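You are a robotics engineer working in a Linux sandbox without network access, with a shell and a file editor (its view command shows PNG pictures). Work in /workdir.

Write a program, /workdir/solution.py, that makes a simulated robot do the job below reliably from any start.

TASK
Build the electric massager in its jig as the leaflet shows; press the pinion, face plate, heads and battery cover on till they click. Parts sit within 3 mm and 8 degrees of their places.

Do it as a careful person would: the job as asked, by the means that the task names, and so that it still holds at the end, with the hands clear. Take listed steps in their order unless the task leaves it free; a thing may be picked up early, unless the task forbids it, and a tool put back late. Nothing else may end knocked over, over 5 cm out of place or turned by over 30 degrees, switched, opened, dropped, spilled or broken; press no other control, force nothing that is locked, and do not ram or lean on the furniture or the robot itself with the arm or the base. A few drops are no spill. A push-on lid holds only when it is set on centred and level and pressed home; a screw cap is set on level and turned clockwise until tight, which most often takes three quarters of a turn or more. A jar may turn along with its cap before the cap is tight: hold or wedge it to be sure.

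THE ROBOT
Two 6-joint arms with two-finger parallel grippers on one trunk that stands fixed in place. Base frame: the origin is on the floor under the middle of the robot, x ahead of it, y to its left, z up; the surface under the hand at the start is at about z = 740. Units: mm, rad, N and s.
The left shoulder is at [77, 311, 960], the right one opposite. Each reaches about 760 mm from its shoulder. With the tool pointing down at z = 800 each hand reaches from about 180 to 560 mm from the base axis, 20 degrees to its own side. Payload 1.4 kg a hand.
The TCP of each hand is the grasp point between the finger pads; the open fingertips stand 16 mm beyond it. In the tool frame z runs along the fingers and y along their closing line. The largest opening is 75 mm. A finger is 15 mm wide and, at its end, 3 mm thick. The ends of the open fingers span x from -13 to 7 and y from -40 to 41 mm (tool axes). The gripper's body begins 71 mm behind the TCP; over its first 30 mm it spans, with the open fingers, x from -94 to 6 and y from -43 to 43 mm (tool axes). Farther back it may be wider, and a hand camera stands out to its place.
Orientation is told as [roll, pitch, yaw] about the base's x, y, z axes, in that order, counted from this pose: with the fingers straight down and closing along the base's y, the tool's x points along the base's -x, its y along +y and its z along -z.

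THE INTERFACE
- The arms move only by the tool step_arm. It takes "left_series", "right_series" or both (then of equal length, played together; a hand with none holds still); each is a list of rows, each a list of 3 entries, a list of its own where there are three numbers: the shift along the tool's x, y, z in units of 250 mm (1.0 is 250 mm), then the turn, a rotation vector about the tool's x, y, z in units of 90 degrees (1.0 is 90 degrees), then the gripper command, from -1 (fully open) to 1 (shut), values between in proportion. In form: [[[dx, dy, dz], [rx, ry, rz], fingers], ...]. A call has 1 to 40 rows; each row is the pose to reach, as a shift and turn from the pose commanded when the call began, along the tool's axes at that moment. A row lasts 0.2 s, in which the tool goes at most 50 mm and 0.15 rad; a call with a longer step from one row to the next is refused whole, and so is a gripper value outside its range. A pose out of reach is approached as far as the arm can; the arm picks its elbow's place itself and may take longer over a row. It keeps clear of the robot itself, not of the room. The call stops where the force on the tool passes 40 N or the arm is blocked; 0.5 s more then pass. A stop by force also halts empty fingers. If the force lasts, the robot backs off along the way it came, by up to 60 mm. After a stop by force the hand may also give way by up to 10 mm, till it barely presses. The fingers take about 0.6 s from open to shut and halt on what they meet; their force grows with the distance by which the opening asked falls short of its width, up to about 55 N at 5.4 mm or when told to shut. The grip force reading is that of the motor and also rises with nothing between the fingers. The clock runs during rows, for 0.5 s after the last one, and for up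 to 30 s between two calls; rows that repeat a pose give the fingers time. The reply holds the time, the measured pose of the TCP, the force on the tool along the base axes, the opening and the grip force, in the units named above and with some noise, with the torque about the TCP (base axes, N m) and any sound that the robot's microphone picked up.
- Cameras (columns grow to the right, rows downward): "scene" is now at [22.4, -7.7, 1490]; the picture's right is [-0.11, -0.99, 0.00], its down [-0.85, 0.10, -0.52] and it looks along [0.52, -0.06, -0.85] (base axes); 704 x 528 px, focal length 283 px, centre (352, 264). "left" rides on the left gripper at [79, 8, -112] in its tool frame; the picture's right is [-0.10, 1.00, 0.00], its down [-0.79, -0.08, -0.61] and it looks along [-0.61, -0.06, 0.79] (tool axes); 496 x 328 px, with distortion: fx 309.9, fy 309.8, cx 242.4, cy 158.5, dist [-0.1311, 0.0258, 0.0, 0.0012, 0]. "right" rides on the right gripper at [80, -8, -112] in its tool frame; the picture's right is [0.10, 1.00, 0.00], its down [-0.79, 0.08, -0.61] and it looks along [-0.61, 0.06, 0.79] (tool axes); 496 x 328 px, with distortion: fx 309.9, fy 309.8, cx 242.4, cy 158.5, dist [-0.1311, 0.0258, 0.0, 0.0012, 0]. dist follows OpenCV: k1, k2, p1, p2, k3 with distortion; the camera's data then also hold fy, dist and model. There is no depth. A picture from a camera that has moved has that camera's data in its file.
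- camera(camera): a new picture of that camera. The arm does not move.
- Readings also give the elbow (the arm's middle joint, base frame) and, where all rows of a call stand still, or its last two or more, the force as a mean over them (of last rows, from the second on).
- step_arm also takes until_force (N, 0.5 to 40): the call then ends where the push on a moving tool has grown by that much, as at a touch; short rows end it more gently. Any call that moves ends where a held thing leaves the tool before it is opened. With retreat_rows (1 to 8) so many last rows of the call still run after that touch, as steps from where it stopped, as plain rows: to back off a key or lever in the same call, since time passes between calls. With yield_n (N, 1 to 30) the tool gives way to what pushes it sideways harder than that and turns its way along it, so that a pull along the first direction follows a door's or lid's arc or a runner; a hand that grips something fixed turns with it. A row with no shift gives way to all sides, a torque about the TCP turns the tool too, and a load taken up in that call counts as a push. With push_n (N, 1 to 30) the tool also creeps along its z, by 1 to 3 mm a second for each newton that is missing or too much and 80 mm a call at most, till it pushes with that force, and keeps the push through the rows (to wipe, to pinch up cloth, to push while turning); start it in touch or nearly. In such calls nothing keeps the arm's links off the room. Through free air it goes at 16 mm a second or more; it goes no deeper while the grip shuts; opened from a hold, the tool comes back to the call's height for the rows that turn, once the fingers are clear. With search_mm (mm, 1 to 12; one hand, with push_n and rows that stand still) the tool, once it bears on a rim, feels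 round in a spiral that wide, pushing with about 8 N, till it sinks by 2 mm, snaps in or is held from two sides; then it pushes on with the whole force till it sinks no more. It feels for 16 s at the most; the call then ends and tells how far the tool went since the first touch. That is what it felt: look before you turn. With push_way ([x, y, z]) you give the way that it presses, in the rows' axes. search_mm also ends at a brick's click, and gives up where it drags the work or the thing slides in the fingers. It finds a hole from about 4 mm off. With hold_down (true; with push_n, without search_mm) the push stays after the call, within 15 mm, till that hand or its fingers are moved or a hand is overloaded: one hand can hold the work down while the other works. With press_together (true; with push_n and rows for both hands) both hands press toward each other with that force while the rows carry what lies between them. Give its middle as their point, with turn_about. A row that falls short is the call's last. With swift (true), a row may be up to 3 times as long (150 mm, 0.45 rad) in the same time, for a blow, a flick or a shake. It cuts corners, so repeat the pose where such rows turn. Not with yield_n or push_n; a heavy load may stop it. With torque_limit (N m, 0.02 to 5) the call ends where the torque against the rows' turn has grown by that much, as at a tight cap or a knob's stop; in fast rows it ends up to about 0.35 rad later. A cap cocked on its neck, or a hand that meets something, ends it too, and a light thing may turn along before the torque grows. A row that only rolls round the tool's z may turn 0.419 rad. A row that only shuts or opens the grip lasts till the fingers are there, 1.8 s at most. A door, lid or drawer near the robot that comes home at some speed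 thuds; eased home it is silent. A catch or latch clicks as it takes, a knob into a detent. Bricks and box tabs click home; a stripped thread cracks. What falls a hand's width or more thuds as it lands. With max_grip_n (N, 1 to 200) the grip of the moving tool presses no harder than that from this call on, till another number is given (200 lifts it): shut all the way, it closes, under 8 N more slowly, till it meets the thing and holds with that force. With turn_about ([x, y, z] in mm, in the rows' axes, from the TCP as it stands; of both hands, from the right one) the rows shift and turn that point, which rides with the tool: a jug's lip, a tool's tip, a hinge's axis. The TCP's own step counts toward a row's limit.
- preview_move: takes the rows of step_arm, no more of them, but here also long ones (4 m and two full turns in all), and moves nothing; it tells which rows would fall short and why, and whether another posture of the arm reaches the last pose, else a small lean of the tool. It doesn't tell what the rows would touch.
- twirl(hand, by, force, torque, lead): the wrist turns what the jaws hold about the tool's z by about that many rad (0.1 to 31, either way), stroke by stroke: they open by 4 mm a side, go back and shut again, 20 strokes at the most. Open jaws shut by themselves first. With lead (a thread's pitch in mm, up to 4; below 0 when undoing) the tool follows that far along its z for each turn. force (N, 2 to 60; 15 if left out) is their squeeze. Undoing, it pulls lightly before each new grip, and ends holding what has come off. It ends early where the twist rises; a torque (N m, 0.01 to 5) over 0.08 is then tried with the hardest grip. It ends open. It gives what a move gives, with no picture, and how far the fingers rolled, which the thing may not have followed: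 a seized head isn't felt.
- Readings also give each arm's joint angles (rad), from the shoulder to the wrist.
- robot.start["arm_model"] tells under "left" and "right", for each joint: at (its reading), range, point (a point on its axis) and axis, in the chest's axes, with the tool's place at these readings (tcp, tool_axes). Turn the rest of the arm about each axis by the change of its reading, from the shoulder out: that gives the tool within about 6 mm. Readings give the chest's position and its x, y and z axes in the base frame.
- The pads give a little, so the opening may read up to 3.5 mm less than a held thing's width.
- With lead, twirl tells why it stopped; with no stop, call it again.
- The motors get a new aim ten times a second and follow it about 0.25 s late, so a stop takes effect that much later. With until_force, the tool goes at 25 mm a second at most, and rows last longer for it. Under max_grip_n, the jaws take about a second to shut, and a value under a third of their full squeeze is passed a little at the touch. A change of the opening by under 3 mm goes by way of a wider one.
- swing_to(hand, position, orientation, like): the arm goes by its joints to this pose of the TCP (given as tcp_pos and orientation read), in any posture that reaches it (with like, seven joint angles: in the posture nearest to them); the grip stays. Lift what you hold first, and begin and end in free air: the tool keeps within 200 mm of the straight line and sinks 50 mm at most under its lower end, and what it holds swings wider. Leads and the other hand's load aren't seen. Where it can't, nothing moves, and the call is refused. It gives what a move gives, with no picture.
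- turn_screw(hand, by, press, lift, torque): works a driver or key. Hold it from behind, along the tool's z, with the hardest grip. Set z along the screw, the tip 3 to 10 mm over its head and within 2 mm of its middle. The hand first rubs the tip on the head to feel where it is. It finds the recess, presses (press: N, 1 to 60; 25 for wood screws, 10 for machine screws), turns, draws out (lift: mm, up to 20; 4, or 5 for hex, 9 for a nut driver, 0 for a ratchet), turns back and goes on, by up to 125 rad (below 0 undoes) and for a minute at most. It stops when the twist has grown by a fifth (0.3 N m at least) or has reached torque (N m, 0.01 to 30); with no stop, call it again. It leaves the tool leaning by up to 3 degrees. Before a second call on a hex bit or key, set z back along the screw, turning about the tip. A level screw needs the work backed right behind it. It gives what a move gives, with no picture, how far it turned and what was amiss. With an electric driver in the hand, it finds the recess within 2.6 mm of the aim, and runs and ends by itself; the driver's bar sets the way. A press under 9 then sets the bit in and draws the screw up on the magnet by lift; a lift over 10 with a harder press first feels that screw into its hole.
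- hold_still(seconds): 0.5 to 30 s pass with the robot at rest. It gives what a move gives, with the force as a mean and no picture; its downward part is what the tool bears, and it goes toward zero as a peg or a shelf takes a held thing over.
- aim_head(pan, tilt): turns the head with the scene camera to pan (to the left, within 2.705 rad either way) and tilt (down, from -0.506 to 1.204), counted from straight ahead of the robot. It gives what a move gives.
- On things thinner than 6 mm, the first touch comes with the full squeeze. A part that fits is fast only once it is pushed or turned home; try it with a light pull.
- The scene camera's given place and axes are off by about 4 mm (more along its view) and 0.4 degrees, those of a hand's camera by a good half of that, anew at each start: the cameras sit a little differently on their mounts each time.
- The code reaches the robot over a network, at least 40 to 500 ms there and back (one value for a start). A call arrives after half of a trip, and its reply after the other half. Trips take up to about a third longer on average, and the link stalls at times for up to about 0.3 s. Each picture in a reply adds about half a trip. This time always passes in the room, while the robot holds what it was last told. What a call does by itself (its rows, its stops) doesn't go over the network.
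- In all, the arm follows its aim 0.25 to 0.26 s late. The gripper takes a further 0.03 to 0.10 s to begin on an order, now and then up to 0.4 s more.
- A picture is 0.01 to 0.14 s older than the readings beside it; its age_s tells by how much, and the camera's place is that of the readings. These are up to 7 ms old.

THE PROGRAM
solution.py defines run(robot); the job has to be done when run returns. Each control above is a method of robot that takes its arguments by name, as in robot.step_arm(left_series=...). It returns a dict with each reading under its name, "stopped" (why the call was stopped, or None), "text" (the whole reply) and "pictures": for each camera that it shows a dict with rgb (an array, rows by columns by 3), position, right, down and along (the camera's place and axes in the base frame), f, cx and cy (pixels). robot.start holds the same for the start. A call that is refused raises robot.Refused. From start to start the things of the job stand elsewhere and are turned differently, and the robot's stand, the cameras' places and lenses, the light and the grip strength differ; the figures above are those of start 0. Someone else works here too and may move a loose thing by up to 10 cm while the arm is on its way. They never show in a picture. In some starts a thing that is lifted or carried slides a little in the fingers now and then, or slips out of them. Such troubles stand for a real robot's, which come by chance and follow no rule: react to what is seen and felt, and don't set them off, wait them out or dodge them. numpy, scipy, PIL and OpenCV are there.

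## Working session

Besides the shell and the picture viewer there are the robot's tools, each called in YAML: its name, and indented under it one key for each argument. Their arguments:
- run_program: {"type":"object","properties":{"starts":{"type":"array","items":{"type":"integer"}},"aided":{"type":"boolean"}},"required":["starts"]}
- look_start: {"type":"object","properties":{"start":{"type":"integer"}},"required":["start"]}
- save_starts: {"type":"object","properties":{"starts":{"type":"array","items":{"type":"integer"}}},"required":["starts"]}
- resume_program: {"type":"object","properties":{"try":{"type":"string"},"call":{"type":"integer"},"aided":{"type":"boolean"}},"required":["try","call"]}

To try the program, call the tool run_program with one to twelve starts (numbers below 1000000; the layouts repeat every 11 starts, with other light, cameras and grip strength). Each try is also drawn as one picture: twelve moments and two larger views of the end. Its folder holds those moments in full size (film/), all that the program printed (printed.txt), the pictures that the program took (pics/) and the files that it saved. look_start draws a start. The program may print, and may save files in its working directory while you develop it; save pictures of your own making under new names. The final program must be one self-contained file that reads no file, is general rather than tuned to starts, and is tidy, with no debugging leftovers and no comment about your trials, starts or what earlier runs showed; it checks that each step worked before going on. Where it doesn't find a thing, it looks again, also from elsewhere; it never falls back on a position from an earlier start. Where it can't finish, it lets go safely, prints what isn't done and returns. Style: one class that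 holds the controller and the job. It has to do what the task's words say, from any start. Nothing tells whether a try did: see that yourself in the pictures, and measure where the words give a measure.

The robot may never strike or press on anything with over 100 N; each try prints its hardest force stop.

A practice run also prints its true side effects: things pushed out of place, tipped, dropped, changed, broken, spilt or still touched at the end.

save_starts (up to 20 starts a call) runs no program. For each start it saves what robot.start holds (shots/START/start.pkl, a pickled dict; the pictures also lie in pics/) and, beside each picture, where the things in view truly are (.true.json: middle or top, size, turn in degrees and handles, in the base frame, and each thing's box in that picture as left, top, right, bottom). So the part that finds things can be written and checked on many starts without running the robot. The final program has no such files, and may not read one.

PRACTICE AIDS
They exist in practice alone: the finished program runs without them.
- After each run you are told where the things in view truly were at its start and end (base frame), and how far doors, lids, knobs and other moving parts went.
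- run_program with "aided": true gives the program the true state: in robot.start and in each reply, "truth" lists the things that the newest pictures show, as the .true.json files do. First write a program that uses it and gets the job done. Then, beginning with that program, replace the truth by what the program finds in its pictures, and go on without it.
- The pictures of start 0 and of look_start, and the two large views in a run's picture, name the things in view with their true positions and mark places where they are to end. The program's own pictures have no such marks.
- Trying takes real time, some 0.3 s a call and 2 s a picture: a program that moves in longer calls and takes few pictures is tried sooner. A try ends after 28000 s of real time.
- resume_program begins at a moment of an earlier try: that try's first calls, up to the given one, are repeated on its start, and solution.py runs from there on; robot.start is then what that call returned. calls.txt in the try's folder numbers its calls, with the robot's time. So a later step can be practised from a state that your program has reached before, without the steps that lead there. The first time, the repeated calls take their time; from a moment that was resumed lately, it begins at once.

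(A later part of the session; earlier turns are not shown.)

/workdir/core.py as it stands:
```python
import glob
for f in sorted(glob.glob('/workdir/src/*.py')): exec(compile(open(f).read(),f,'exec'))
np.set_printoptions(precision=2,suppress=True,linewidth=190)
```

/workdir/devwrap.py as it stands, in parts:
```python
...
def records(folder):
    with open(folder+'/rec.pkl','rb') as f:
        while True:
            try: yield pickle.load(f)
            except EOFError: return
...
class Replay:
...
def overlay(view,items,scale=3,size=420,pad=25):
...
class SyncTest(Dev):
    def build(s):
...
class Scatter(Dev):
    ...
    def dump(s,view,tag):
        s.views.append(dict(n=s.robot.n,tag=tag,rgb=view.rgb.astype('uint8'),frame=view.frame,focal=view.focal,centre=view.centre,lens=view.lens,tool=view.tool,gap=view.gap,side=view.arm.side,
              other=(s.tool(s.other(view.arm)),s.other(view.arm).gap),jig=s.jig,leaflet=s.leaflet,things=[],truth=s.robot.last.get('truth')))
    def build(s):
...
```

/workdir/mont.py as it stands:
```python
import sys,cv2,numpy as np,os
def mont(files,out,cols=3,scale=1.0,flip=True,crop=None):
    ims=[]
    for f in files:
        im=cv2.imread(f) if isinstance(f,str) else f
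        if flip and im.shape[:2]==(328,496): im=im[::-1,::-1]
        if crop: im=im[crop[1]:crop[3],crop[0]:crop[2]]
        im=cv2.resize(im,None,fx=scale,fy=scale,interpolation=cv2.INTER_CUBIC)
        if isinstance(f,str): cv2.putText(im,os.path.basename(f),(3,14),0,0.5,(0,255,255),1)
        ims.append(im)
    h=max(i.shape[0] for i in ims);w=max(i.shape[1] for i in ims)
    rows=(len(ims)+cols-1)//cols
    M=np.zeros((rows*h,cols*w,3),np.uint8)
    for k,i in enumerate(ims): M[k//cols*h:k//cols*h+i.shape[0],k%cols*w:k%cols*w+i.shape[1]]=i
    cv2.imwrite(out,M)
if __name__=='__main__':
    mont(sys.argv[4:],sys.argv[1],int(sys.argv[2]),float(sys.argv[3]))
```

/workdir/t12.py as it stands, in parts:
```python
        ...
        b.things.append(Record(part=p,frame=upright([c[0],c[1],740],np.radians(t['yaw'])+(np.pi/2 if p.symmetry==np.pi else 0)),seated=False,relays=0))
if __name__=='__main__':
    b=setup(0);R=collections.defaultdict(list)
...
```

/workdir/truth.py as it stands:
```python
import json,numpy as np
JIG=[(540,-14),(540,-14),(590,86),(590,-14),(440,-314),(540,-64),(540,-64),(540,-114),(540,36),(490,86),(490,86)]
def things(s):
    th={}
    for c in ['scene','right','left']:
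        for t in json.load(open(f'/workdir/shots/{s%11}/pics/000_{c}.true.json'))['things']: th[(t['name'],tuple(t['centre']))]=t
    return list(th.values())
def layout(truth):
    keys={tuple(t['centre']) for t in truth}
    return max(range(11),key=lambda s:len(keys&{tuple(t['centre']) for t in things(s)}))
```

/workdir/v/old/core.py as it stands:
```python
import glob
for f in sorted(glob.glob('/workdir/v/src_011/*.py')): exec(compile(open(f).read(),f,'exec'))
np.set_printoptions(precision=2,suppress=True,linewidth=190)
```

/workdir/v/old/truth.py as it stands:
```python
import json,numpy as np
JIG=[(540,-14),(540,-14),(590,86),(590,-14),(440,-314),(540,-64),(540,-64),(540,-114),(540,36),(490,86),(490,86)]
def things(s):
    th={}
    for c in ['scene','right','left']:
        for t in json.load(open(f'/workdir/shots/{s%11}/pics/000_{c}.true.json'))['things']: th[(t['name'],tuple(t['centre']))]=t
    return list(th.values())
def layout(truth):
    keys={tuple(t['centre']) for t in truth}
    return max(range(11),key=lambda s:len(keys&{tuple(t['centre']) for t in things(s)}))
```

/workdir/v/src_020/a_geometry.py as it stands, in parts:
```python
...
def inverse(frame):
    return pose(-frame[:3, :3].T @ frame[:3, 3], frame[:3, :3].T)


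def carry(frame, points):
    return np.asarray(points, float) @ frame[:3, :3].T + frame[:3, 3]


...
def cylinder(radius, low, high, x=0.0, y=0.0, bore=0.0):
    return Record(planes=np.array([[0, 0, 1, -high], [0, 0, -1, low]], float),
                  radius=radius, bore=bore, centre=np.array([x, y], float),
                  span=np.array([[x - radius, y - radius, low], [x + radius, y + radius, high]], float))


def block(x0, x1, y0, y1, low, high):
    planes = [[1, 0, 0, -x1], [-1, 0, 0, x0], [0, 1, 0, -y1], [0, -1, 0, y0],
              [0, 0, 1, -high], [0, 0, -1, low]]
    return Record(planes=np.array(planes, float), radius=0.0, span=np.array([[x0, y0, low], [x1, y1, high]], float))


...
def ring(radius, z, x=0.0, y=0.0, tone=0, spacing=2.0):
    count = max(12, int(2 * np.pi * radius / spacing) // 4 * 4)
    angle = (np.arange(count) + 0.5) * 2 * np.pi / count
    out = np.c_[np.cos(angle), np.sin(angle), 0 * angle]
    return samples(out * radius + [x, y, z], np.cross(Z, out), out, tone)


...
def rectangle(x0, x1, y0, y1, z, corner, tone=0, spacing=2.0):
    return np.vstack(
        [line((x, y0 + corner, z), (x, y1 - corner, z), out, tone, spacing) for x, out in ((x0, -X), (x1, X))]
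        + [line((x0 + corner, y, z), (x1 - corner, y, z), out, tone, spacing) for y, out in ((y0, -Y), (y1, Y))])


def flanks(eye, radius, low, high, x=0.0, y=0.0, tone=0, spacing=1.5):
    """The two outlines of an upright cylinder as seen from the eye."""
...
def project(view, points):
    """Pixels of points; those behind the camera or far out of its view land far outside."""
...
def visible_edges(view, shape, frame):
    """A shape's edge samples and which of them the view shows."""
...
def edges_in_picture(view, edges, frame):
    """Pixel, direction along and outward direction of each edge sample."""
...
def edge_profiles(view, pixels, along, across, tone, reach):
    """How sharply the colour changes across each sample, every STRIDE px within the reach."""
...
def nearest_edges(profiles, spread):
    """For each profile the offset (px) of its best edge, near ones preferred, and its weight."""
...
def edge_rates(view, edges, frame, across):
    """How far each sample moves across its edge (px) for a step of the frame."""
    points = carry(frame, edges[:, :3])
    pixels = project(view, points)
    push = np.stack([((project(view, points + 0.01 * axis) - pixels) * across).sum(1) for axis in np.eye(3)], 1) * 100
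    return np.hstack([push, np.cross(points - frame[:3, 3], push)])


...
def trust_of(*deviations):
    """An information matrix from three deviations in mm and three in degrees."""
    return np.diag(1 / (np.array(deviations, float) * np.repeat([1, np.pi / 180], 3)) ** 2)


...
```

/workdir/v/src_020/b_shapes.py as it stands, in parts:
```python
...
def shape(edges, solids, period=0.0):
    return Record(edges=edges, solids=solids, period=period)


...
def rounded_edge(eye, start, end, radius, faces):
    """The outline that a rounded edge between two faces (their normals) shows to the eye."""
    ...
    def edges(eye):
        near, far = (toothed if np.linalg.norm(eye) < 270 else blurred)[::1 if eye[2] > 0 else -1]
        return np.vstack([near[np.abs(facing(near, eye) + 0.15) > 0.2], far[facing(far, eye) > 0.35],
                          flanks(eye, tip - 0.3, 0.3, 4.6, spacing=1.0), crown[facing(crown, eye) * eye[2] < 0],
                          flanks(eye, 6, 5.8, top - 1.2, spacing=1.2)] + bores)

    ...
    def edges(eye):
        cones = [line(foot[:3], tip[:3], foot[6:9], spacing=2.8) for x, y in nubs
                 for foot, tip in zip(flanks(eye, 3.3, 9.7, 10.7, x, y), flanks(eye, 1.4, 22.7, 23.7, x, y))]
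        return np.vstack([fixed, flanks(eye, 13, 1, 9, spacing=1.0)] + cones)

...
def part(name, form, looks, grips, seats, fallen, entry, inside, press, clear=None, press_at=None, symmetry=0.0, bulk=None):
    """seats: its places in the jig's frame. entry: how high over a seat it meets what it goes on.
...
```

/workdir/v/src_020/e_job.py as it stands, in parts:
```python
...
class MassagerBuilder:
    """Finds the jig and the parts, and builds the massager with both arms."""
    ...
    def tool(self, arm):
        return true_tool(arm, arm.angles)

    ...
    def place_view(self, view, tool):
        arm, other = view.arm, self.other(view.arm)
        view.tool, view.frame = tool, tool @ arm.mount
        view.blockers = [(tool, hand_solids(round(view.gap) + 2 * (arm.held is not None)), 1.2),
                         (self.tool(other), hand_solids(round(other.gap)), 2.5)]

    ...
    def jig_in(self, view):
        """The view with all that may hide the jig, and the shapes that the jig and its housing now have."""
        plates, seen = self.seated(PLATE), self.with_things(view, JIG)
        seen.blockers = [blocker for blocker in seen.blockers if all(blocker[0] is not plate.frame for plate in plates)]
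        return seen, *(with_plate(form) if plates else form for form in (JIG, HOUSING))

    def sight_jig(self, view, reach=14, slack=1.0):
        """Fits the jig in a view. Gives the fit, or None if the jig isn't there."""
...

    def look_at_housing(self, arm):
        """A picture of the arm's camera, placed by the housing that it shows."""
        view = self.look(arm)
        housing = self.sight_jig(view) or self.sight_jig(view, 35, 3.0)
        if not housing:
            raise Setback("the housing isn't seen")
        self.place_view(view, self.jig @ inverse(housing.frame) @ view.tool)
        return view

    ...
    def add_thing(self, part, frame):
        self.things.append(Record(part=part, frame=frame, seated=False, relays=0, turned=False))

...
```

View /workdir/v/m.png

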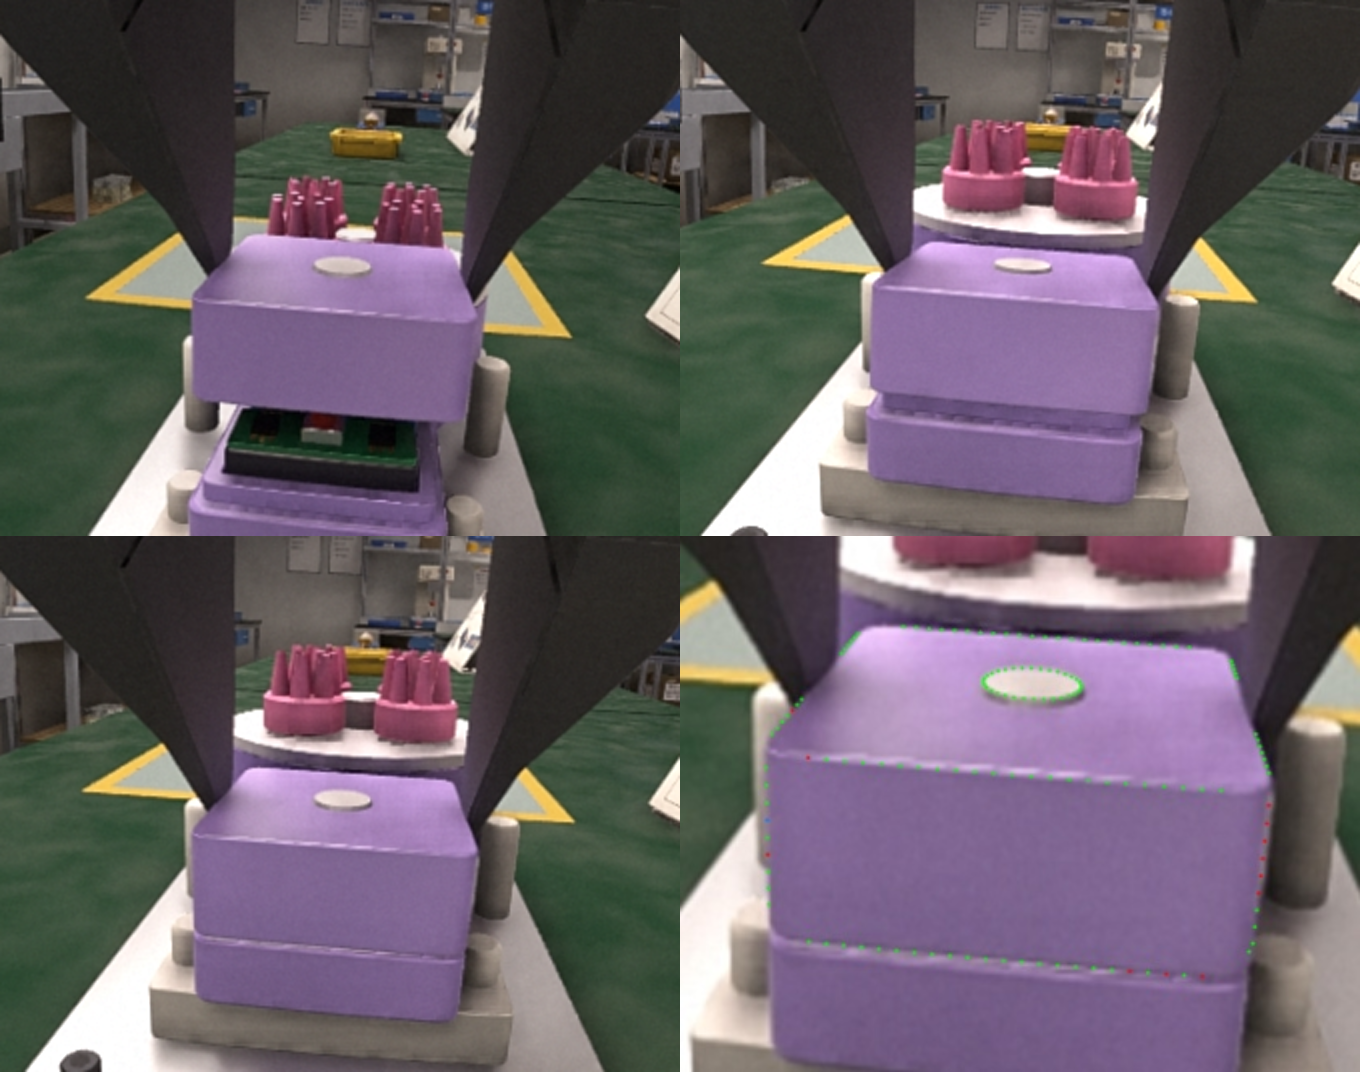

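```bash
cd /workdir && sed -n 60,387p src/a_geometry.py
```

```text
def wrapped(angle, period=2 * np.pi):
    return (angle + period / 2) % period - period / 2


def turned_like(frame, other, symmetry):
    """The frame turned about its z as near to the other as the symmetry (0 for any turn) allows."""
    twist = yaw_of(inverse(frame) @ other)
    return frame @ upright(0 * Z, twist - wrapped(twist, symmetry) if symmetry else twist)


def spun(frame, angles):
    return np.array([frame @ upright(0 * Z, angle) for angle in angles])


def tilt_of(frames):
    return np.arccos(np.clip(frames[..., 2, 2], -1, 1))


def unit(vectors):
    return vectors / np.maximum(np.linalg.norm(vectors, axis=-1, keepdims=True), 1e-9)


# ---------------------------------------------------------------- solids


def cylinder(radius, low, high, x=0.0, y=0.0, bore=0.0):
    return Record(planes=np.array([[0, 0, 1, -high], [0, 0, -1, low]], float),
                  radius=radius, bore=bore, centre=np.array([x, y], float),
                  span=np.array([[x - radius, y - radius, low], [x + radius, y + radius, high]], float))


def block(x0, x1, y0, y1, low, high):
    planes = [[1, 0, 0, -x1], [-1, 0, 0, x0], [0, 1, 0, -y1], [0, -1, 0, y0],
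              [0, 0, 1, -high], [0, 0, -1, low]]
    return Record(planes=np.array(planes, float), radius=0.0, span=np.array([[x0, y0, low], [x1, y1, high]], float))


def hull(points):
    return Record(planes=np.unique(ConvexHull(points).equations.round(6), axis=0), radius=0.0,
                  span=np.array([np.min(points, 0), np.max(points, 0)]))


def bounds_of(solids):
    corners = np.vstack([solid.span for solid in solids])
    return block(*np.array([corners.min(0), corners.max(0)]).T.ravel())


def round_span(start, way, centre, radius):
    """Where the rays start + t * way enter and leave an endless upright cylinder."""
    offset, flat = start[:, :2] - centre, way[:, :2]
    a = (flat ** 2).sum(1) + 1e-12
    b = (offset * flat).sum(1)
    root = np.sqrt(np.maximum(b * b - a * ((offset ** 2).sum(1) - radius ** 2), 0))
    return (-b - root) / a, (-b + root) / a


def hidden(points, eye, solids, grow):
    """Which points the solids, grown by that much, hide from the eye."""
    way = eye - points
    result = np.zeros(len(points), bool)
    for solid in solids:
        normals = solid.planes[:, :3].T
        rate = way @ normals + 1e-12
        cross = -(points @ normals + solid.planes[:, 3] - grow) / rate
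        enter = np.where(rate < 0, cross, 0).max(1).clip(0)
        leave = np.where(rate > 0, cross, 1).min(1).clip(max=1)
        if solid.radius:
            first, last = round_span(points, way, solid.centre, solid.radius + grow)
            enter, leave = np.maximum(enter, first), np.minimum(leave, last)
            if solid.bore:
                first, last = round_span(points, way, solid.centre, solid.bore - grow)
                leave = np.where((first <= enter) & (last >= leave), enter, leave)
        result |= leave > enter + 1e-6
    return result


def clearance(points, solids):
    """About how far each point is from the nearest solid; below zero inside."""
    result = np.full(points.shape[:-1], np.inf)
    for solid in solids:
        gap = (points @ solid.planes[:, :3].T + solid.planes[:, 3]).max(-1)
        if solid.radius:
            out = np.linalg.norm(points[..., :2] - solid.centre, axis=-1)
            gap = np.maximum(gap, out - solid.radius)
            if solid.bore:
                gap = np.maximum(gap, solid.bore - out)
        result = np.minimum(result, gap)
    return result


# ---------------------------------------------------------------- edges
# An edge sample is a row: point (3), direction along the edge (3), direction across it
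# towards its outer side (3), and tone: 1 if the inner side is the brighter, -1 if it is
# the darker, 0 if either may be.


def samples(points, along, out, tone):
    points = np.asarray(points, float)
    return np.hstack([points, np.broadcast_to(along, points.shape),
                      np.broadcast_to(out, points.shape), np.full((len(points), 1), tone)])


def ring(radius, z, x=0.0, y=0.0, tone=0, spacing=2.0):
    count = max(12, int(2 * np.pi * radius / spacing) // 4 * 4)
    angle = (np.arange(count) + 0.5) * 2 * np.pi / count
    out = np.c_[np.cos(angle), np.sin(angle), 0 * angle]
    return samples(out * radius + [x, y, z], np.cross(Z, out), out, tone)


def line(start, end, out, tone=0, spacing=2.0):
    start, end = np.array(start, float), np.array(end, float)
    count = max(1, round(np.linalg.norm(end - start) / spacing))
    share = (np.arange(count)[:, None] + 0.5) / count
    return samples(start + share * (end - start), unit(end - start), out, tone)


def rectangle(x0, x1, y0, y1, z, corner, tone=0, spacing=2.0):
    return np.vstack(
        [line((x, y0 + corner, z), (x, y1 - corner, z), out, tone, spacing) for x, out in ((x0, -X), (x1, X))]
        + [line((x0 + corner, y, z), (x1 - corner, y, z), out, tone, spacing) for y, out in ((y0, -Y), (y1, Y))])


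def flanks(eye, radius, low, high, x=0.0, y=0.0, tone=0, spacing=1.5):
    """The two outlines of an upright cylinder as seen from the eye."""
    to_eye = np.array([eye[0] - x, eye[1] - y])
    spread = np.arccos(min(1.0, radius / max(np.linalg.norm(to_eye), 1e-6)))
    result = []
    for angle in np.arctan2(to_eye[1], to_eye[0]) + np.array([-spread, spread]):
        out = np.array([np.cos(angle), np.sin(angle), 0])
        foot = out * radius + [x, y, 0]
        result.append(line(foot + Z * low, foot + Z * high, out, tone, spacing))
    return np.vstack(result)


# ---------------------------------------------------------------- pictures


def make_view(picture):
    """A picture with its lens and its camera's frame (x right, y down, z along the view)."""
    axes = np.array([picture["right"], picture["down"], picture["along"]]).T
    rgb = np.asarray(picture["rgb"], np.float32)
    return Record(rgb=rgb, smooth=cv2.GaussianBlur(rgb, (0, 0), 0.7), blockers=[],
                  frame=pose(picture["position"], Rotation.from_matrix(axes).as_matrix()),
                  focal=np.array([picture["f"], picture.get("fy", picture["f"])], float),
                  centre=np.array([picture["cx"], picture["cy"]], float) - 0.5,
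                  lens=np.array(picture.get("dist", np.zeros(5)), float))


def shrunk(view, scale):
    """The view with a smaller picture."""
    rgb = cv2.resize(view.rgb, None, fx=scale, fy=scale, interpolation=cv2.INTER_AREA)
    return Record(**{**vars(view), "rgb": rgb, "smooth": cv2.GaussianBlur(rgb, (0, 0), 0.7),
                     "focal": view.focal * scale, "centre": (view.centre + 0.5) * scale - 0.5})


def project(view, points):
    """Pixels of points; those behind the camera or far out of its view land far outside."""
    local = (np.asarray(points, float) - view.frame[:3, 3]) @ view.frame[:3, :3]
    depth = np.maximum(local[..., 2], 1e-3)
    x, y = local[..., 0] / depth, local[..., 1] / depth
    k1, k2, p1, p2, k3 = view.lens
    r2 = np.minimum(x * x + y * y, 2.0)
    scale = 1 + r2 * (k1 + r2 * (k2 + r2 * k3))
    xy = np.clip(x * y, -2, 2)
    bent = np.stack([x * scale + 2 * p1 * xy + p2 * (r2 + 2 * np.minimum(x * x, 2)),
                     y * scale + 2 * p2 * xy + p1 * (r2 + 2 * np.minimum(y * y, 2))], -1)
    return np.clip(bent * view.focal + view.centre, -1e4, 1e4)


def in_picture(view, pixels, margin=0.0):
    size = np.array(view.rgb.shape[1::-1]) - 1
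    return ((pixels >= margin) & (pixels <= size - margin)).all(-1)


def colours_at(image, pixels):
    if not pixels.size:
        return np.zeros(pixels.shape[:-1] + image.shape[2:], np.float32)
    flat = pixels.reshape(-1, pixels.shape[-2], 2).astype(np.float32)
    found = cv2.remap(image, flat[..., 0], flat[..., 1], cv2.INTER_LINEAR, borderMode=cv2.BORDER_REPLICATE)
    return found.reshape(pixels.shape[:-1] + image.shape[2:])


def unblocked(view, points):
    """Which points are in the picture and behind none of the view's blockers."""
    free = in_picture(view, project(view, points), 3)
    for frame, solids, grow in view.blockers:
        back = inverse(frame)
        local, eye = carry(back, points), carry(back, view.frame[:3, 3])
        risk = free & hidden(local, eye, [bounds_of(solids)], grow)
        if risk.any():
            free[risk] = ~hidden(local[risk], eye, solids, grow)
    return free


def visible_edges(view, shape, frame):
    """A shape's edge samples and which of them the view shows."""
    eye = carry(inverse(frame), view.frame[:3, 3])
    edges = shape.edges(eye)
    seen = ~hidden(edges[:, :3], eye, shape.solids, -0.35)
    seen[seen] = unblocked(view, carry(frame, edges[seen, :3]))
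    return edges, seen


def shown_share(view, shape, frame):
    """How much of the side that a shape turns to the camera the view shows."""
    edges, seen = visible_edges(view, shape, frame)
    return seen.sum() / (~hidden(edges[:, :3], carry(inverse(frame), view.frame[:3, 3]), shape.solids, -0.35)).sum()


def edges_in_picture(view, edges, frame):
    """Pixel, direction along and outward direction of each edge sample."""
    points = carry(frame, edges[:, :3])
    pixels = project(view, points)
    along = unit(project(view, points + 0.1 * edges[:, 3:6] @ frame[:3, :3].T) - pixels)
    out = project(view, points + 0.1 * edges[:, 6:9] @ frame[:3, :3].T) - pixels
    across = along[:, ::-1] * [1, -1]
    return pixels, along, across * np.where((across * out).sum(1) < 0, -1, 1)[:, None]


STRIDE = 0.5


def edge_profiles(view, pixels, along, across, tone, reach):
    """How sharply the colour changes across each sample, every STRIDE px within the reach."""
    steps = np.arange(-round(reach / STRIDE) - 1, round(reach / STRIDE) + 2) * STRIDE
    track = pixels[:, None] + steps[None, :, None] * across[:, None]
    colour = sum(colours_at(view.smooth, track + side * along[:, None]) for side in (-1, 0, 1)) / 3
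    slope = (colour[:, :-2] - colour[:, 2:]) / (2 * STRIDE)
    strength = np.sqrt((slope ** 2).mean(-1))
    return strength * np.where(slope.mean(-1) * tone[:, None] < 0, 0.15, 1.0)


def nearest_edges(profiles, spread):
    """For each profile the offset (px) of its best edge, near ones preferred, and its weight."""
    middle = (profiles.shape[1] - 1) // 2
    inner = profiles[:, 1:-1]
    peak = (inner >= profiles[:, :-2]) & (inner > profiles[:, 2:])
    offsets = (np.arange(1, profiles.shape[1] - 1) - middle) * STRIDE
    merit = peak * np.sqrt(inner) * np.exp(-0.5 * (offsets / spread) ** 2)
    best = merit.argmax(1)
    rows = np.arange(len(best))
    before, top, after = (profiles[rows, best + k] for k in range(3))
    shift = 0.5 * (before - after) / np.minimum(before - 2 * top + after, -1e-6)
    weight = (merit[rows, best] > 0) * top ** 2 / (top ** 2 + 36.0)
    return offsets[best] + np.clip(shift, -1, 1) * STRIDE, weight


def edge_rates(view, edges, frame, across):
    """How far each sample moves across its edge (px) for a step of the frame."""
    points = carry(frame, edges[:, :3])
    pixels = project(view, points)
    push = np.stack([((project(view, points + 0.01 * axis) - pixels) * across).sum(1) for axis in np.eye(3)], 1) * 100
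    return np.hstack([push, np.cross(points - frame[:3, 3], push)])


def fit(shape, views, frame, prior, trust, spreads=(2.5, 1.8, 1.2, 0.9, 0.7, 0.7)):
    """Moves the frame till the shape's edges lie on those of the views.

    With no shape, each view has its own. trust is the information matrix of the prior frame.
    Gives the frame, the share of the edges that were found, their number and their information.
    """
    shown = []
    for view in views:
        edges, seen = visible_edges(view, shape or view.shape, frame)
        if seen.sum() >= 4:
            shown.append((view, edges[seen]))
    if not shown:
        return Record(frame=frame, match=0.0, count=0, information=np.zeros((6, 6)))
    for spread in spreads:
        rates, offsets, weights = [], [], []
        for view, edges in shown:
            pixels, along, across = edges_in_picture(view, edges, frame)
            offset, weight = nearest_edges(edge_profiles(view, pixels, along, across, edges[:, 9], 2 * spread + 1), spread)
            rates.append(edge_rates(view, edges, frame, across))
            offsets.append(offset)
            weights.append(weight)
        rates, offsets, weights = np.vstack(rates), np.concatenate(offsets), np.concatenate(weights)
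        step, pull = np.zeros(6), trust @ difference(prior, frame)
        for _ in range(4):
            agree = weights / (1 + ((offsets - rates @ step) / (0.7 * spread)) ** 2) ** 2
            information = rates.T @ (rates * agree[:, None])
            step = np.linalg.solve(information + trust, rates.T @ (agree * offsets) + pull)
        frame = nudged(frame, step)
    left = offsets - rates @ step
    return Record(frame=frame, match=float(np.mean(weights * np.exp(-0.5 * (left / 0.7) ** 2))),
                  count=len(left), information=information)


def best_shifts(view, shape, frame, reach, count):
    """The frames, shifted across the view by up to reach px, at which the edges match best."""
    edges, seen = visible_edges(view, shape, frame)
    if seen.sum() < 4:
        return []
    edges = edges[seen][::max(1, seen.sum() // 250)]
    pixels, along, across = edges_in_picture(view, edges, frame)
    steps = np.arange(-round(reach), round(reach) + 1.0)
    shifts = np.stack(np.meshgrid(steps, steps), -1)
    track = pixels[:, None] + shifts.reshape(1, -1, 2)
    slope = colours_at(view.smooth, track - 0.7 * across[:, None]) - colours_at(view.smooth, track + 0.7 * across[:, None])
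    strength = (slope ** 2).mean(-1) * np.where(slope.mean(-1) * edges[:, 9:] < 0, 0.02, 1.0)
    score = np.sqrt(strength / (strength + 300.0)).mean(0).reshape(shifts.shape[:2]).astype(np.float32)
    peaks = score >= cv2.dilate(score, np.ones((3, 3)))
    order = np.argsort(-score[peaks])[:count]
    depth = (carry(frame, edges[:, :3].mean(0)) - view.frame[:3, 3]) @ view.frame[:3, 2]
    return [(float(value), pose(view.frame[:3, :2] @ (shift / view.focal * depth)) @ frame)
            for value, shift in zip(score[peaks][order], shifts[peaks][order])]


def trust_of(*deviations):
    """An information matrix from three deviations in mm and three in degrees."""
    return np.diag(1 / (np.array(deviations, float) * np.repeat([1, np.pi / 180], 3)) ** 2)


def locate(shape, view, frames, reach, trust, slack=1.0, count=4, bonus=lambda frame: 0.0):
    """The best fit of a shape within reach px of where one of the frames puts it."""
    starts = [(score + bonus(start), start) for frame in frames for score, start in best_shifts(view, shape, frame, reach, 3)]
    starts.sort(key=lambda start: -start[0])
    best = Record(frame=frames[0], match=0.0, count=0)
    for score, start in starts[:count]:
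        if score > 0.85 * starts[0][0] or best.match < 0.4:
            if slack > 1:
                start = fit(shape, [view], start, start, trust, (5, 4, 3, 3, 2.5, 2)).frame
            found = fit(shape, [view], start, start, trust)
            found.match += bonus(found.frame)
            best = max(best, found, key=lambda found: found.match)
    return best
```

```bash
cd /workdir && cat > mkh.py <<'EOF'
"""replays runs with the code that made them and dumps the housing views: python3 mkh.py SRC RUN..."""
import sys,os,glob,pickle
import core
for f in sorted(glob.glob(sys.argv[1]+'/*.py')): exec(compile(open(f).read(),f,'exec'),core.__dict__)
from devwrap import *
NAMES={id(p):p.name for p in LEAFLET_ORDER}
class Dump(MassagerBuilder):
    def keep(s,view,tag):
        arm=view.arm
        s.views.append(dict(n=s.robot.n,tag=tag,rgb=view.rgb.astype('uint8'),frame=view.frame,focal=view.focal,centre=view.centre,lens=view.lens,tool=view.tool,gap=view.gap,side=arm.side,
            other=(s.tool(s.other(arm)),s.other(arm).gap),jig=s.jig,leaflet=s.leaflet,mount=arm.mount,read=s.tool(arm),
            things=[(t.part.name,t.frame,t.seated,t is arm.held) for t in s.things],held=arm.held and (arm.held.part.name,arm.held.in_tool,arm.held.as_gripped)))
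    def look(s,arm):
        v=super().look(arm);s.keep(v,sys._getframe(1).f_code.co_name);return v
for d in sys.argv[2:]:
    b=Dump(Replay(d));b.views=[]
    try: b.build()
    except Done as e: print(d,e)
    pickle.dump(b.views,open('v/h_'+d.split('/')[-1]+'.pkl','wb'));print(d,len(b.views))
EOF
export OMP_NUM_THREADS=1; (python3 mkh.py v/src_020 runs/020_start{44,45,46,47,48,49} > /tmp/a.txt 2>&1 &  python3 mkh.py v/src_020 runs/020_start{50,51,52,53,54} > /tmp/b.txt 2>&1; wait); cat /tmp/a.txt /tmp/b.txt | grep -v "built"; df -h /workdir | tail -1; du -sh runs v
```

```text
runs/020_start44 102
runs/020_start45 95
runs/020_start46 108
runs/020_start47 113
Not fitted: motor, pinion, gear, gear, gear, gear, face plate, head, head, head, head, switch, battery, battery cover.
runs/020_start48 45
runs/020_start49 100
v/src_020/b_shapes.py:37: RuntimeWarning: invalid value encountered in sqrt
  out = unit(to_eye) * share + side * np.sqrt(1 - share ** 2) * np.cross(along, unit(to_eye))
runs/020_start50 104
runs/020_start51 102
Not fitted: battery cover.
runs/020_start52 132
runs/020_start53 94
runs/020_start54 124
/dev/vda        252G  6.8G   75G   9% /
4.3G	runs
1.1G	v
```

```bash
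cd /workdir && cat > hv.py <<'EOF'
"""loads views dumped by mkh.py as (builder, view)"""
from devwrap import *
import glob
PARTS={p.name:p for p in LEAFLET_ORDER}
def load(pattern='v/h_020_*.pkl',keep=lambda d:True):
    for f in sorted(glob.glob(pattern)):
        run=f[4:-4];start=next(records('runs/'+run))[2]
        for d in pickle.load(open(f,'rb')):
            if not keep(d): continue
            b=MassagerBuilder(Record(start=start));arm=b.arms[d['side']=='right'];arm.mount=d['mount']
            b.jig,b.leaflet=d['jig'],d['leaflet']
            for name,frame,seated,held in d['things']:
                b.add_thing(PARTS[name],frame);t=b.things[-1];t.seated=seated
                if held: arm.held=t;t.in_tool,t.as_gripped=d['held'][1:]
            tools={arm.side:d['read'],b.other(arm).side:d['other'][0]};b.tool=lambda a,tools=tools:tools[a.side];b.other(arm).gap=d['other'][1];arm.gap=d['gap']
            rgb=d['rgb'].astype('float32')
            v=Record(rgb=rgb,smooth=cv2.GaussianBlur(rgb,(0,0),0.7),focal=d['focal'],centre=d['centre'],lens=d['lens'],arm=arm,gap=d['gap'])
            b.place_view(v,d['read']);v.n,v.run,v.tag=d['n'],run,d['tag']
            yield b,v
EOF
cat > t16.py <<'EOF'
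from hv import *
ims=[]
def handle(eye):
    return np.vstack([rectangle(-27.7,27.7,-104.3,-35,z,4.8) for z in (38,22)]+[rectangle(-40,40,-108,-72,z,2) for z in (22,7.6)])
for b,v in load(keep=lambda d:d['tag']=='look_at_housing' and not d['held'] and sum(t[2] for t in d['things']) in (12,13)):
    if v.run[-2:] not in('44','46','50','53'): continue
    h=b.sight_jig(v)
    seen,whole,_=b.jig_in(v)
    form=shape(lambda eye:np.vstack([handle(eye),whole.edges(eye)]),whole.solids)
    ims.append(overlay(seen,[(form,h.frame)],size=620,pad=0))
import mont;mont.mont(ims[:6],'v/m.png',3,flip=False)
EOF
python3 t16.py
```

```text
(no output)
```

View /workdir/v/m.png

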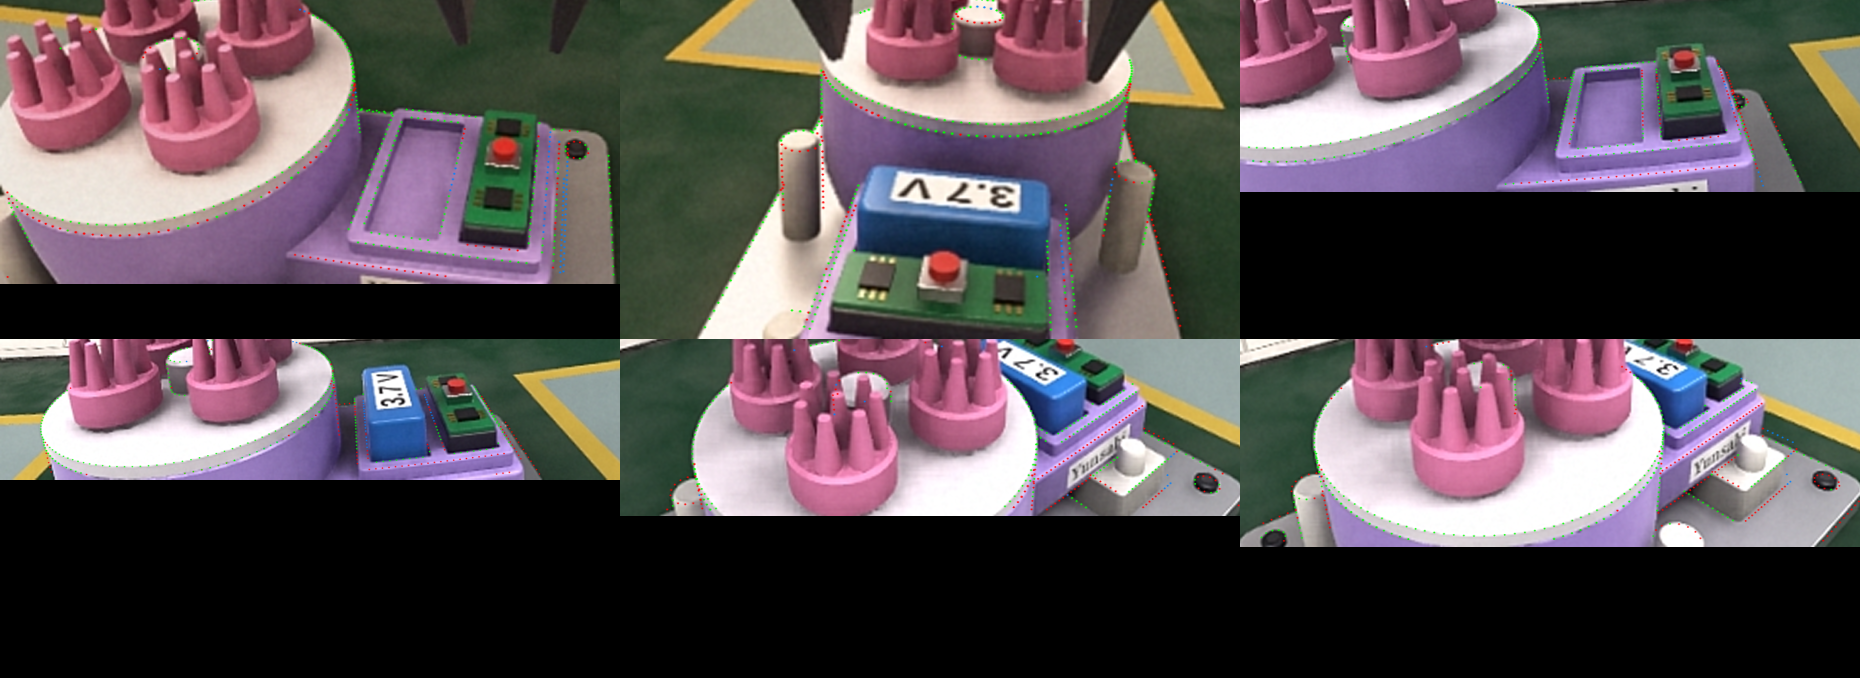

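```bash
cd /workdir && cat > t17.py <<'EOF'
from hv import *
V=[]
for b,v in load(keep=lambda d:d['tag']=='look_at_housing' and sum(t[2] for t in d['things'])>=11 or d['tag']=='calibrate'):
    if v.run.endswith('52') and v.n>358: continue
    if v.tag=='calibrate' and v.n%3: continue
    h=b.sight_jig(v,*((50,8.0) if v.tag=='calibrate' else ()))
    if not h: continue
    seen,whole,housing=b.jig_in(v);seen.arm=None
    V.append((seen,h.frame,bool(b.seated(PLATE)),v.run,v.n,b.arms[v.arm.side=='right'].held and v.arm.held.part.name))
for x in V: x[0].rgb=x[0].rgb.astype('uint8')
pickle.dump(V,open('v/hviews.pkl','wb'));print(len(V))
EOF
OMP_NUM_THREADS=1 python3 t17.py; grep -n "def bundle" -A32 dbg.py
```

```text
161
25:def bundle(make,params,free,items,iters=6,spread=1.0,trust=None,verbose=True):
26-    """items: list of [view,frame]; refines the free parameters and all frames."""
27-    for it in range(iters):
28-        H=np.eye(len(free))*0.5;g=np.zeros(len(free));sh=make(params);ms=[]
29-        shp=[make({**params,k:params[k]+0.01}) for k in free]
30-        for item in items:
31-            v,fr=item
32-            tr=trust_of(30,30,30,10,10,10) if trust is None else trust
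33-            r=fit(sh,[v],fr,fr,tr,(spread*1.3,spread,spread*.8));fr=item[1]=r.frame;ms.append(r.match)
34-            e,seen=visible_edges(v,sh,fr);eye=carry(inverse(fr),v.frame[:3,3])
35-            if seen.sum()<10: continue
36-            px,al,ac=edges_in_picture(v,e[seen],fr)
37-            off,w=nearest_edges(edge_profiles(v,px,al,ac,e[seen,9],2*spread+1),spread)
38-            w=w/(1+(off/(.7*spread))**2)**2
39-            A=edge_rates(v,e[seen],fr,ac);cols=[]
40-            for s2 in shp:
41-                e2=s2.edges(eye)
42-                cols.append(((project(v,carry(fr,e2[seen,:3]))-px)*ac).sum(1)*100 if len(e2)==len(e) else 0*off)
43-            B=np.array(cols).T
44-            AA=A.T@(A*w[:,None])+tr;AB=A.T@(B*w[:,None])
45-            H+=B.T@(B*w[:,None])-AB.T@np.linalg.solve(AA,AB);g+=B.T@(w*off)-AB.T@np.linalg.solve(AA,A.T@(w*off))
46-        d=np.linalg.solve(H,g)*1.4
47-        for k,x in zip(free,d): params[k]+=float(x)
48-    if verbose: print('match',np.round(np.mean(ms),3),{k:(round(params[k],2),round(float(s),2)) for k,s in zip(free,np.sqrt(np.diag(np.linalg.inv(H))))})
49-    return params
```

```bash
cd /workdir && cat > t18.py <<'EOF'
from hv import *
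V=pickle.load(open('v/hviews.pkl','rb'))
def make(p,plate):
    f=[ring(47,60,tone=1),ring(44.45,60,tone=-1),ring(12.5,37,tone=-1),
       rectangle(-p['fx'],p['fx'],p['fy0'],p['fy1'],p['fz'],2.5,1),rectangle(-p['px'],p['px'],p['p0'],p['p1'],p['fz'],1.5,-1),rectangle(-p['px'],p['px'],p['p2'],p['p3'],p['fz'],1.5,-1)]
    f+=[ring(6,47.2,x,y,1) for x,y in PINS]+[ring(1.4,63.2,x,y) for x,y in PINS]
    f+=[rectangle(-p['hw'],p['hw'],p['ye'],p['ye']+66,p['zt'],4.8)[:],rectangle(-p['hwb'],p['hwb'],p['yeb'],p['yeb']+66,p['zb'],4.8)]
    if plate: f+=[ring(p['pr'],p['pz'],tone=1),ring(p['pr2'],p['pz2']),ring(7.05,p['kz']),ring(7.9,p['pz'])]
    f=np.vstack(f)
    def edges(eye):
        e=[f,flanks(eye,p['cr'],38,58)]+[flanks(eye,2,50,61,x,y) for x,y in PINS]
        e+=[rounded_edge(eye,(a*(p['ux']-4.8),p['uy']+4.8,24),(a*(p['ux']-4.8),p['uy']+4.8,36),4.8,(a*X,-Y)) for a in(-1,1)]
        if plate: e+=[flanks(eye,7.9,64,73.5)]
        return np.vstack(e)
    so=[s for s in HOUSING.solids];so[3]=block(-26.6,26.6,-101,-40,22.3,37.7);so.append(block(-23,23,-103.7,-40,22.3,37.7))
    return shape(edges,so+([cylinder(46.8,59,63.2),cylinder(7.9,59,74.3)] if plate else []))
P=dict(fx=25.1,fy0=-101.2,fy1=-53.1,fz=42.9,px=21.65,p0=-75.75,p1=-56.45,p2=-97.8,p3=-80.5,hw=27.3,ye=-104.0,zt=37.8,hwb=27.3,yeb=-104.0,zb=22.2,pr=47,pz=63.4,pr2=47,pz2=60,kz=74.6,cr=47,ux=27.5,uy=-104.2)
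free=list(P)
if __name__=='__main__':
  items=[[v,fr,pl] for v,fr,pl,*_ in V]
  for it in range(8):
    spread=1.2 if it<3 else 0.8
    H=np.eye(len(free))*2.0;g=np.zeros(len(free));ms=[]
    S={pl:(make(P,pl),[make({**P,k:P[k]+0.01},pl) for k in free]) for pl in(False,True)}
    for item in items:
        v,fr,pl=item;sh,shp=S[pl];tr=trust_of(30,30,30,10,10,10)
        r=fit(sh,[v],fr,fr,tr,(spread*1.3,spread,spread*.8));fr=item[1]=r.frame
        if r.count<100: continue
        ms.append(r.match)
        e,seen=visible_edges(v,sh,fr);eye=carry(inverse(fr),v.frame[:3,3])
        px,al,ac=edges_in_picture(v,e[seen],fr)
        off,w=nearest_edges(edge_profiles(v,px,al,ac,e[seen,9],2*spread+1),spread);w=w/(1+(off/(.7*spread))**2)**2
        A=edge_rates(v,e[seen],fr,ac);cols=[]
        for s2 in shp:
            e2=s2.edges(eye);cols.append(((project(v,carry(fr,e2[seen,:3]))-px)*ac).sum(1)*100 if len(e2)==len(e) else 0*off)
        B=np.array(cols).T;AA=A.T@(A*w[:,None])+tr;AB=A.T@(B*w[:,None])
        H+=B.T@(B*w[:,None])-AB.T@np.linalg.solve(AA,AB);g+=B.T@(w*off)-AB.T@np.linalg.solve(AA,A.T@(w*off))
    d=np.linalg.solve(H,g)*1.5
    for k,x in zip(free,d): P[k]+=float(x)
    if it in(0,3,7): print('match',np.round(np.mean(ms),3),{k:round(P[k],2) for k in free})
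  print(np.sqrt(np.diag(np.linalg.inv(H))))
  ims=[overlay(Record(**{**vars(v),'rgb':v.rgb}),[(S[pl][0],fr)],size=620,pad=5) for (v,fr,pl),x in zip(items,V) if x[5]=='battery cover'][::6]
  import mont;mont.mont(ims[:6],'v/m.png',3,flip=False)
EOF
OMP_NUM_THREADS=1 python3 t18.py
```

```text
match 0.592 {'fx': 25.15, 'fy0': -101.11, 'fy1': -52.98, 'fz': 42.81, 'px': 21.42, 'p0': -75.49, 'p1': -56.58, 'p2': -97.39, 'p3': -80.5, 'hw': 27.3, 'ye': -103.88, 'zt': 37.69, 'hwb': 27.3, 'yeb': -104.03, 'zb': 22.2, 'pr': 46.89, 'pz': 63.6, 'pr2': 47.01, 'pz2': 60.02, 'kz': 74.73, 'cr': 46.99, 'ux': 27.64, 'uy': -104.15}
match 0.61 {'fx': 25.16, 'fy0': -101.16, 'fy1': -52.94, 'fz': 42.73, 'px': 21.3, 'p0': -75.42, 'p1': -56.49, 'p2': -97.22, 'p3': -80.41, 'hw': 27.3, 'ye': -103.79, 'zt': 37.36, 'hwb': 27.3, 'yeb': -104.41, 'zb': 22.15, 'pr': 46.86, 'pz': 63.58, 'pr2': 47.01, 'pz2': 60.03, 'kz': 74.72, 'cr': 46.99, 'ux': 27.74, 'uy': -104.1}
match 0.619 {'fx': 25.04, 'fy0': -101.25, 'fy1': -52.89, 'fz': 42.72, 'px': 21.21, 'p0': -75.33, 'p1': -56.43, 'p2': -97.14, 'p3': -80.31, 'hw': 27.3, 'ye': -103.55, 'zt': 36.78, 'hwb': 27.3, 'yeb': -104.46, 'zb': 22.27, 'pr': 46.79, 'pz': 63.51, 'pr2': 46.95, 'pz2': 59.99, 'kz': 74.64, 'cr': 46.96, 'ux': 27.78, 'uy': -103.9}
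[0.02 0.05 0.03 0.03 0.03 0.04 0.04 0.05 0.05 0.71 0.05 0.04 0.71 0.06 0.05 0.03 0.03 0.03 0.03 0.05 0.03 0.04 0.07]
```

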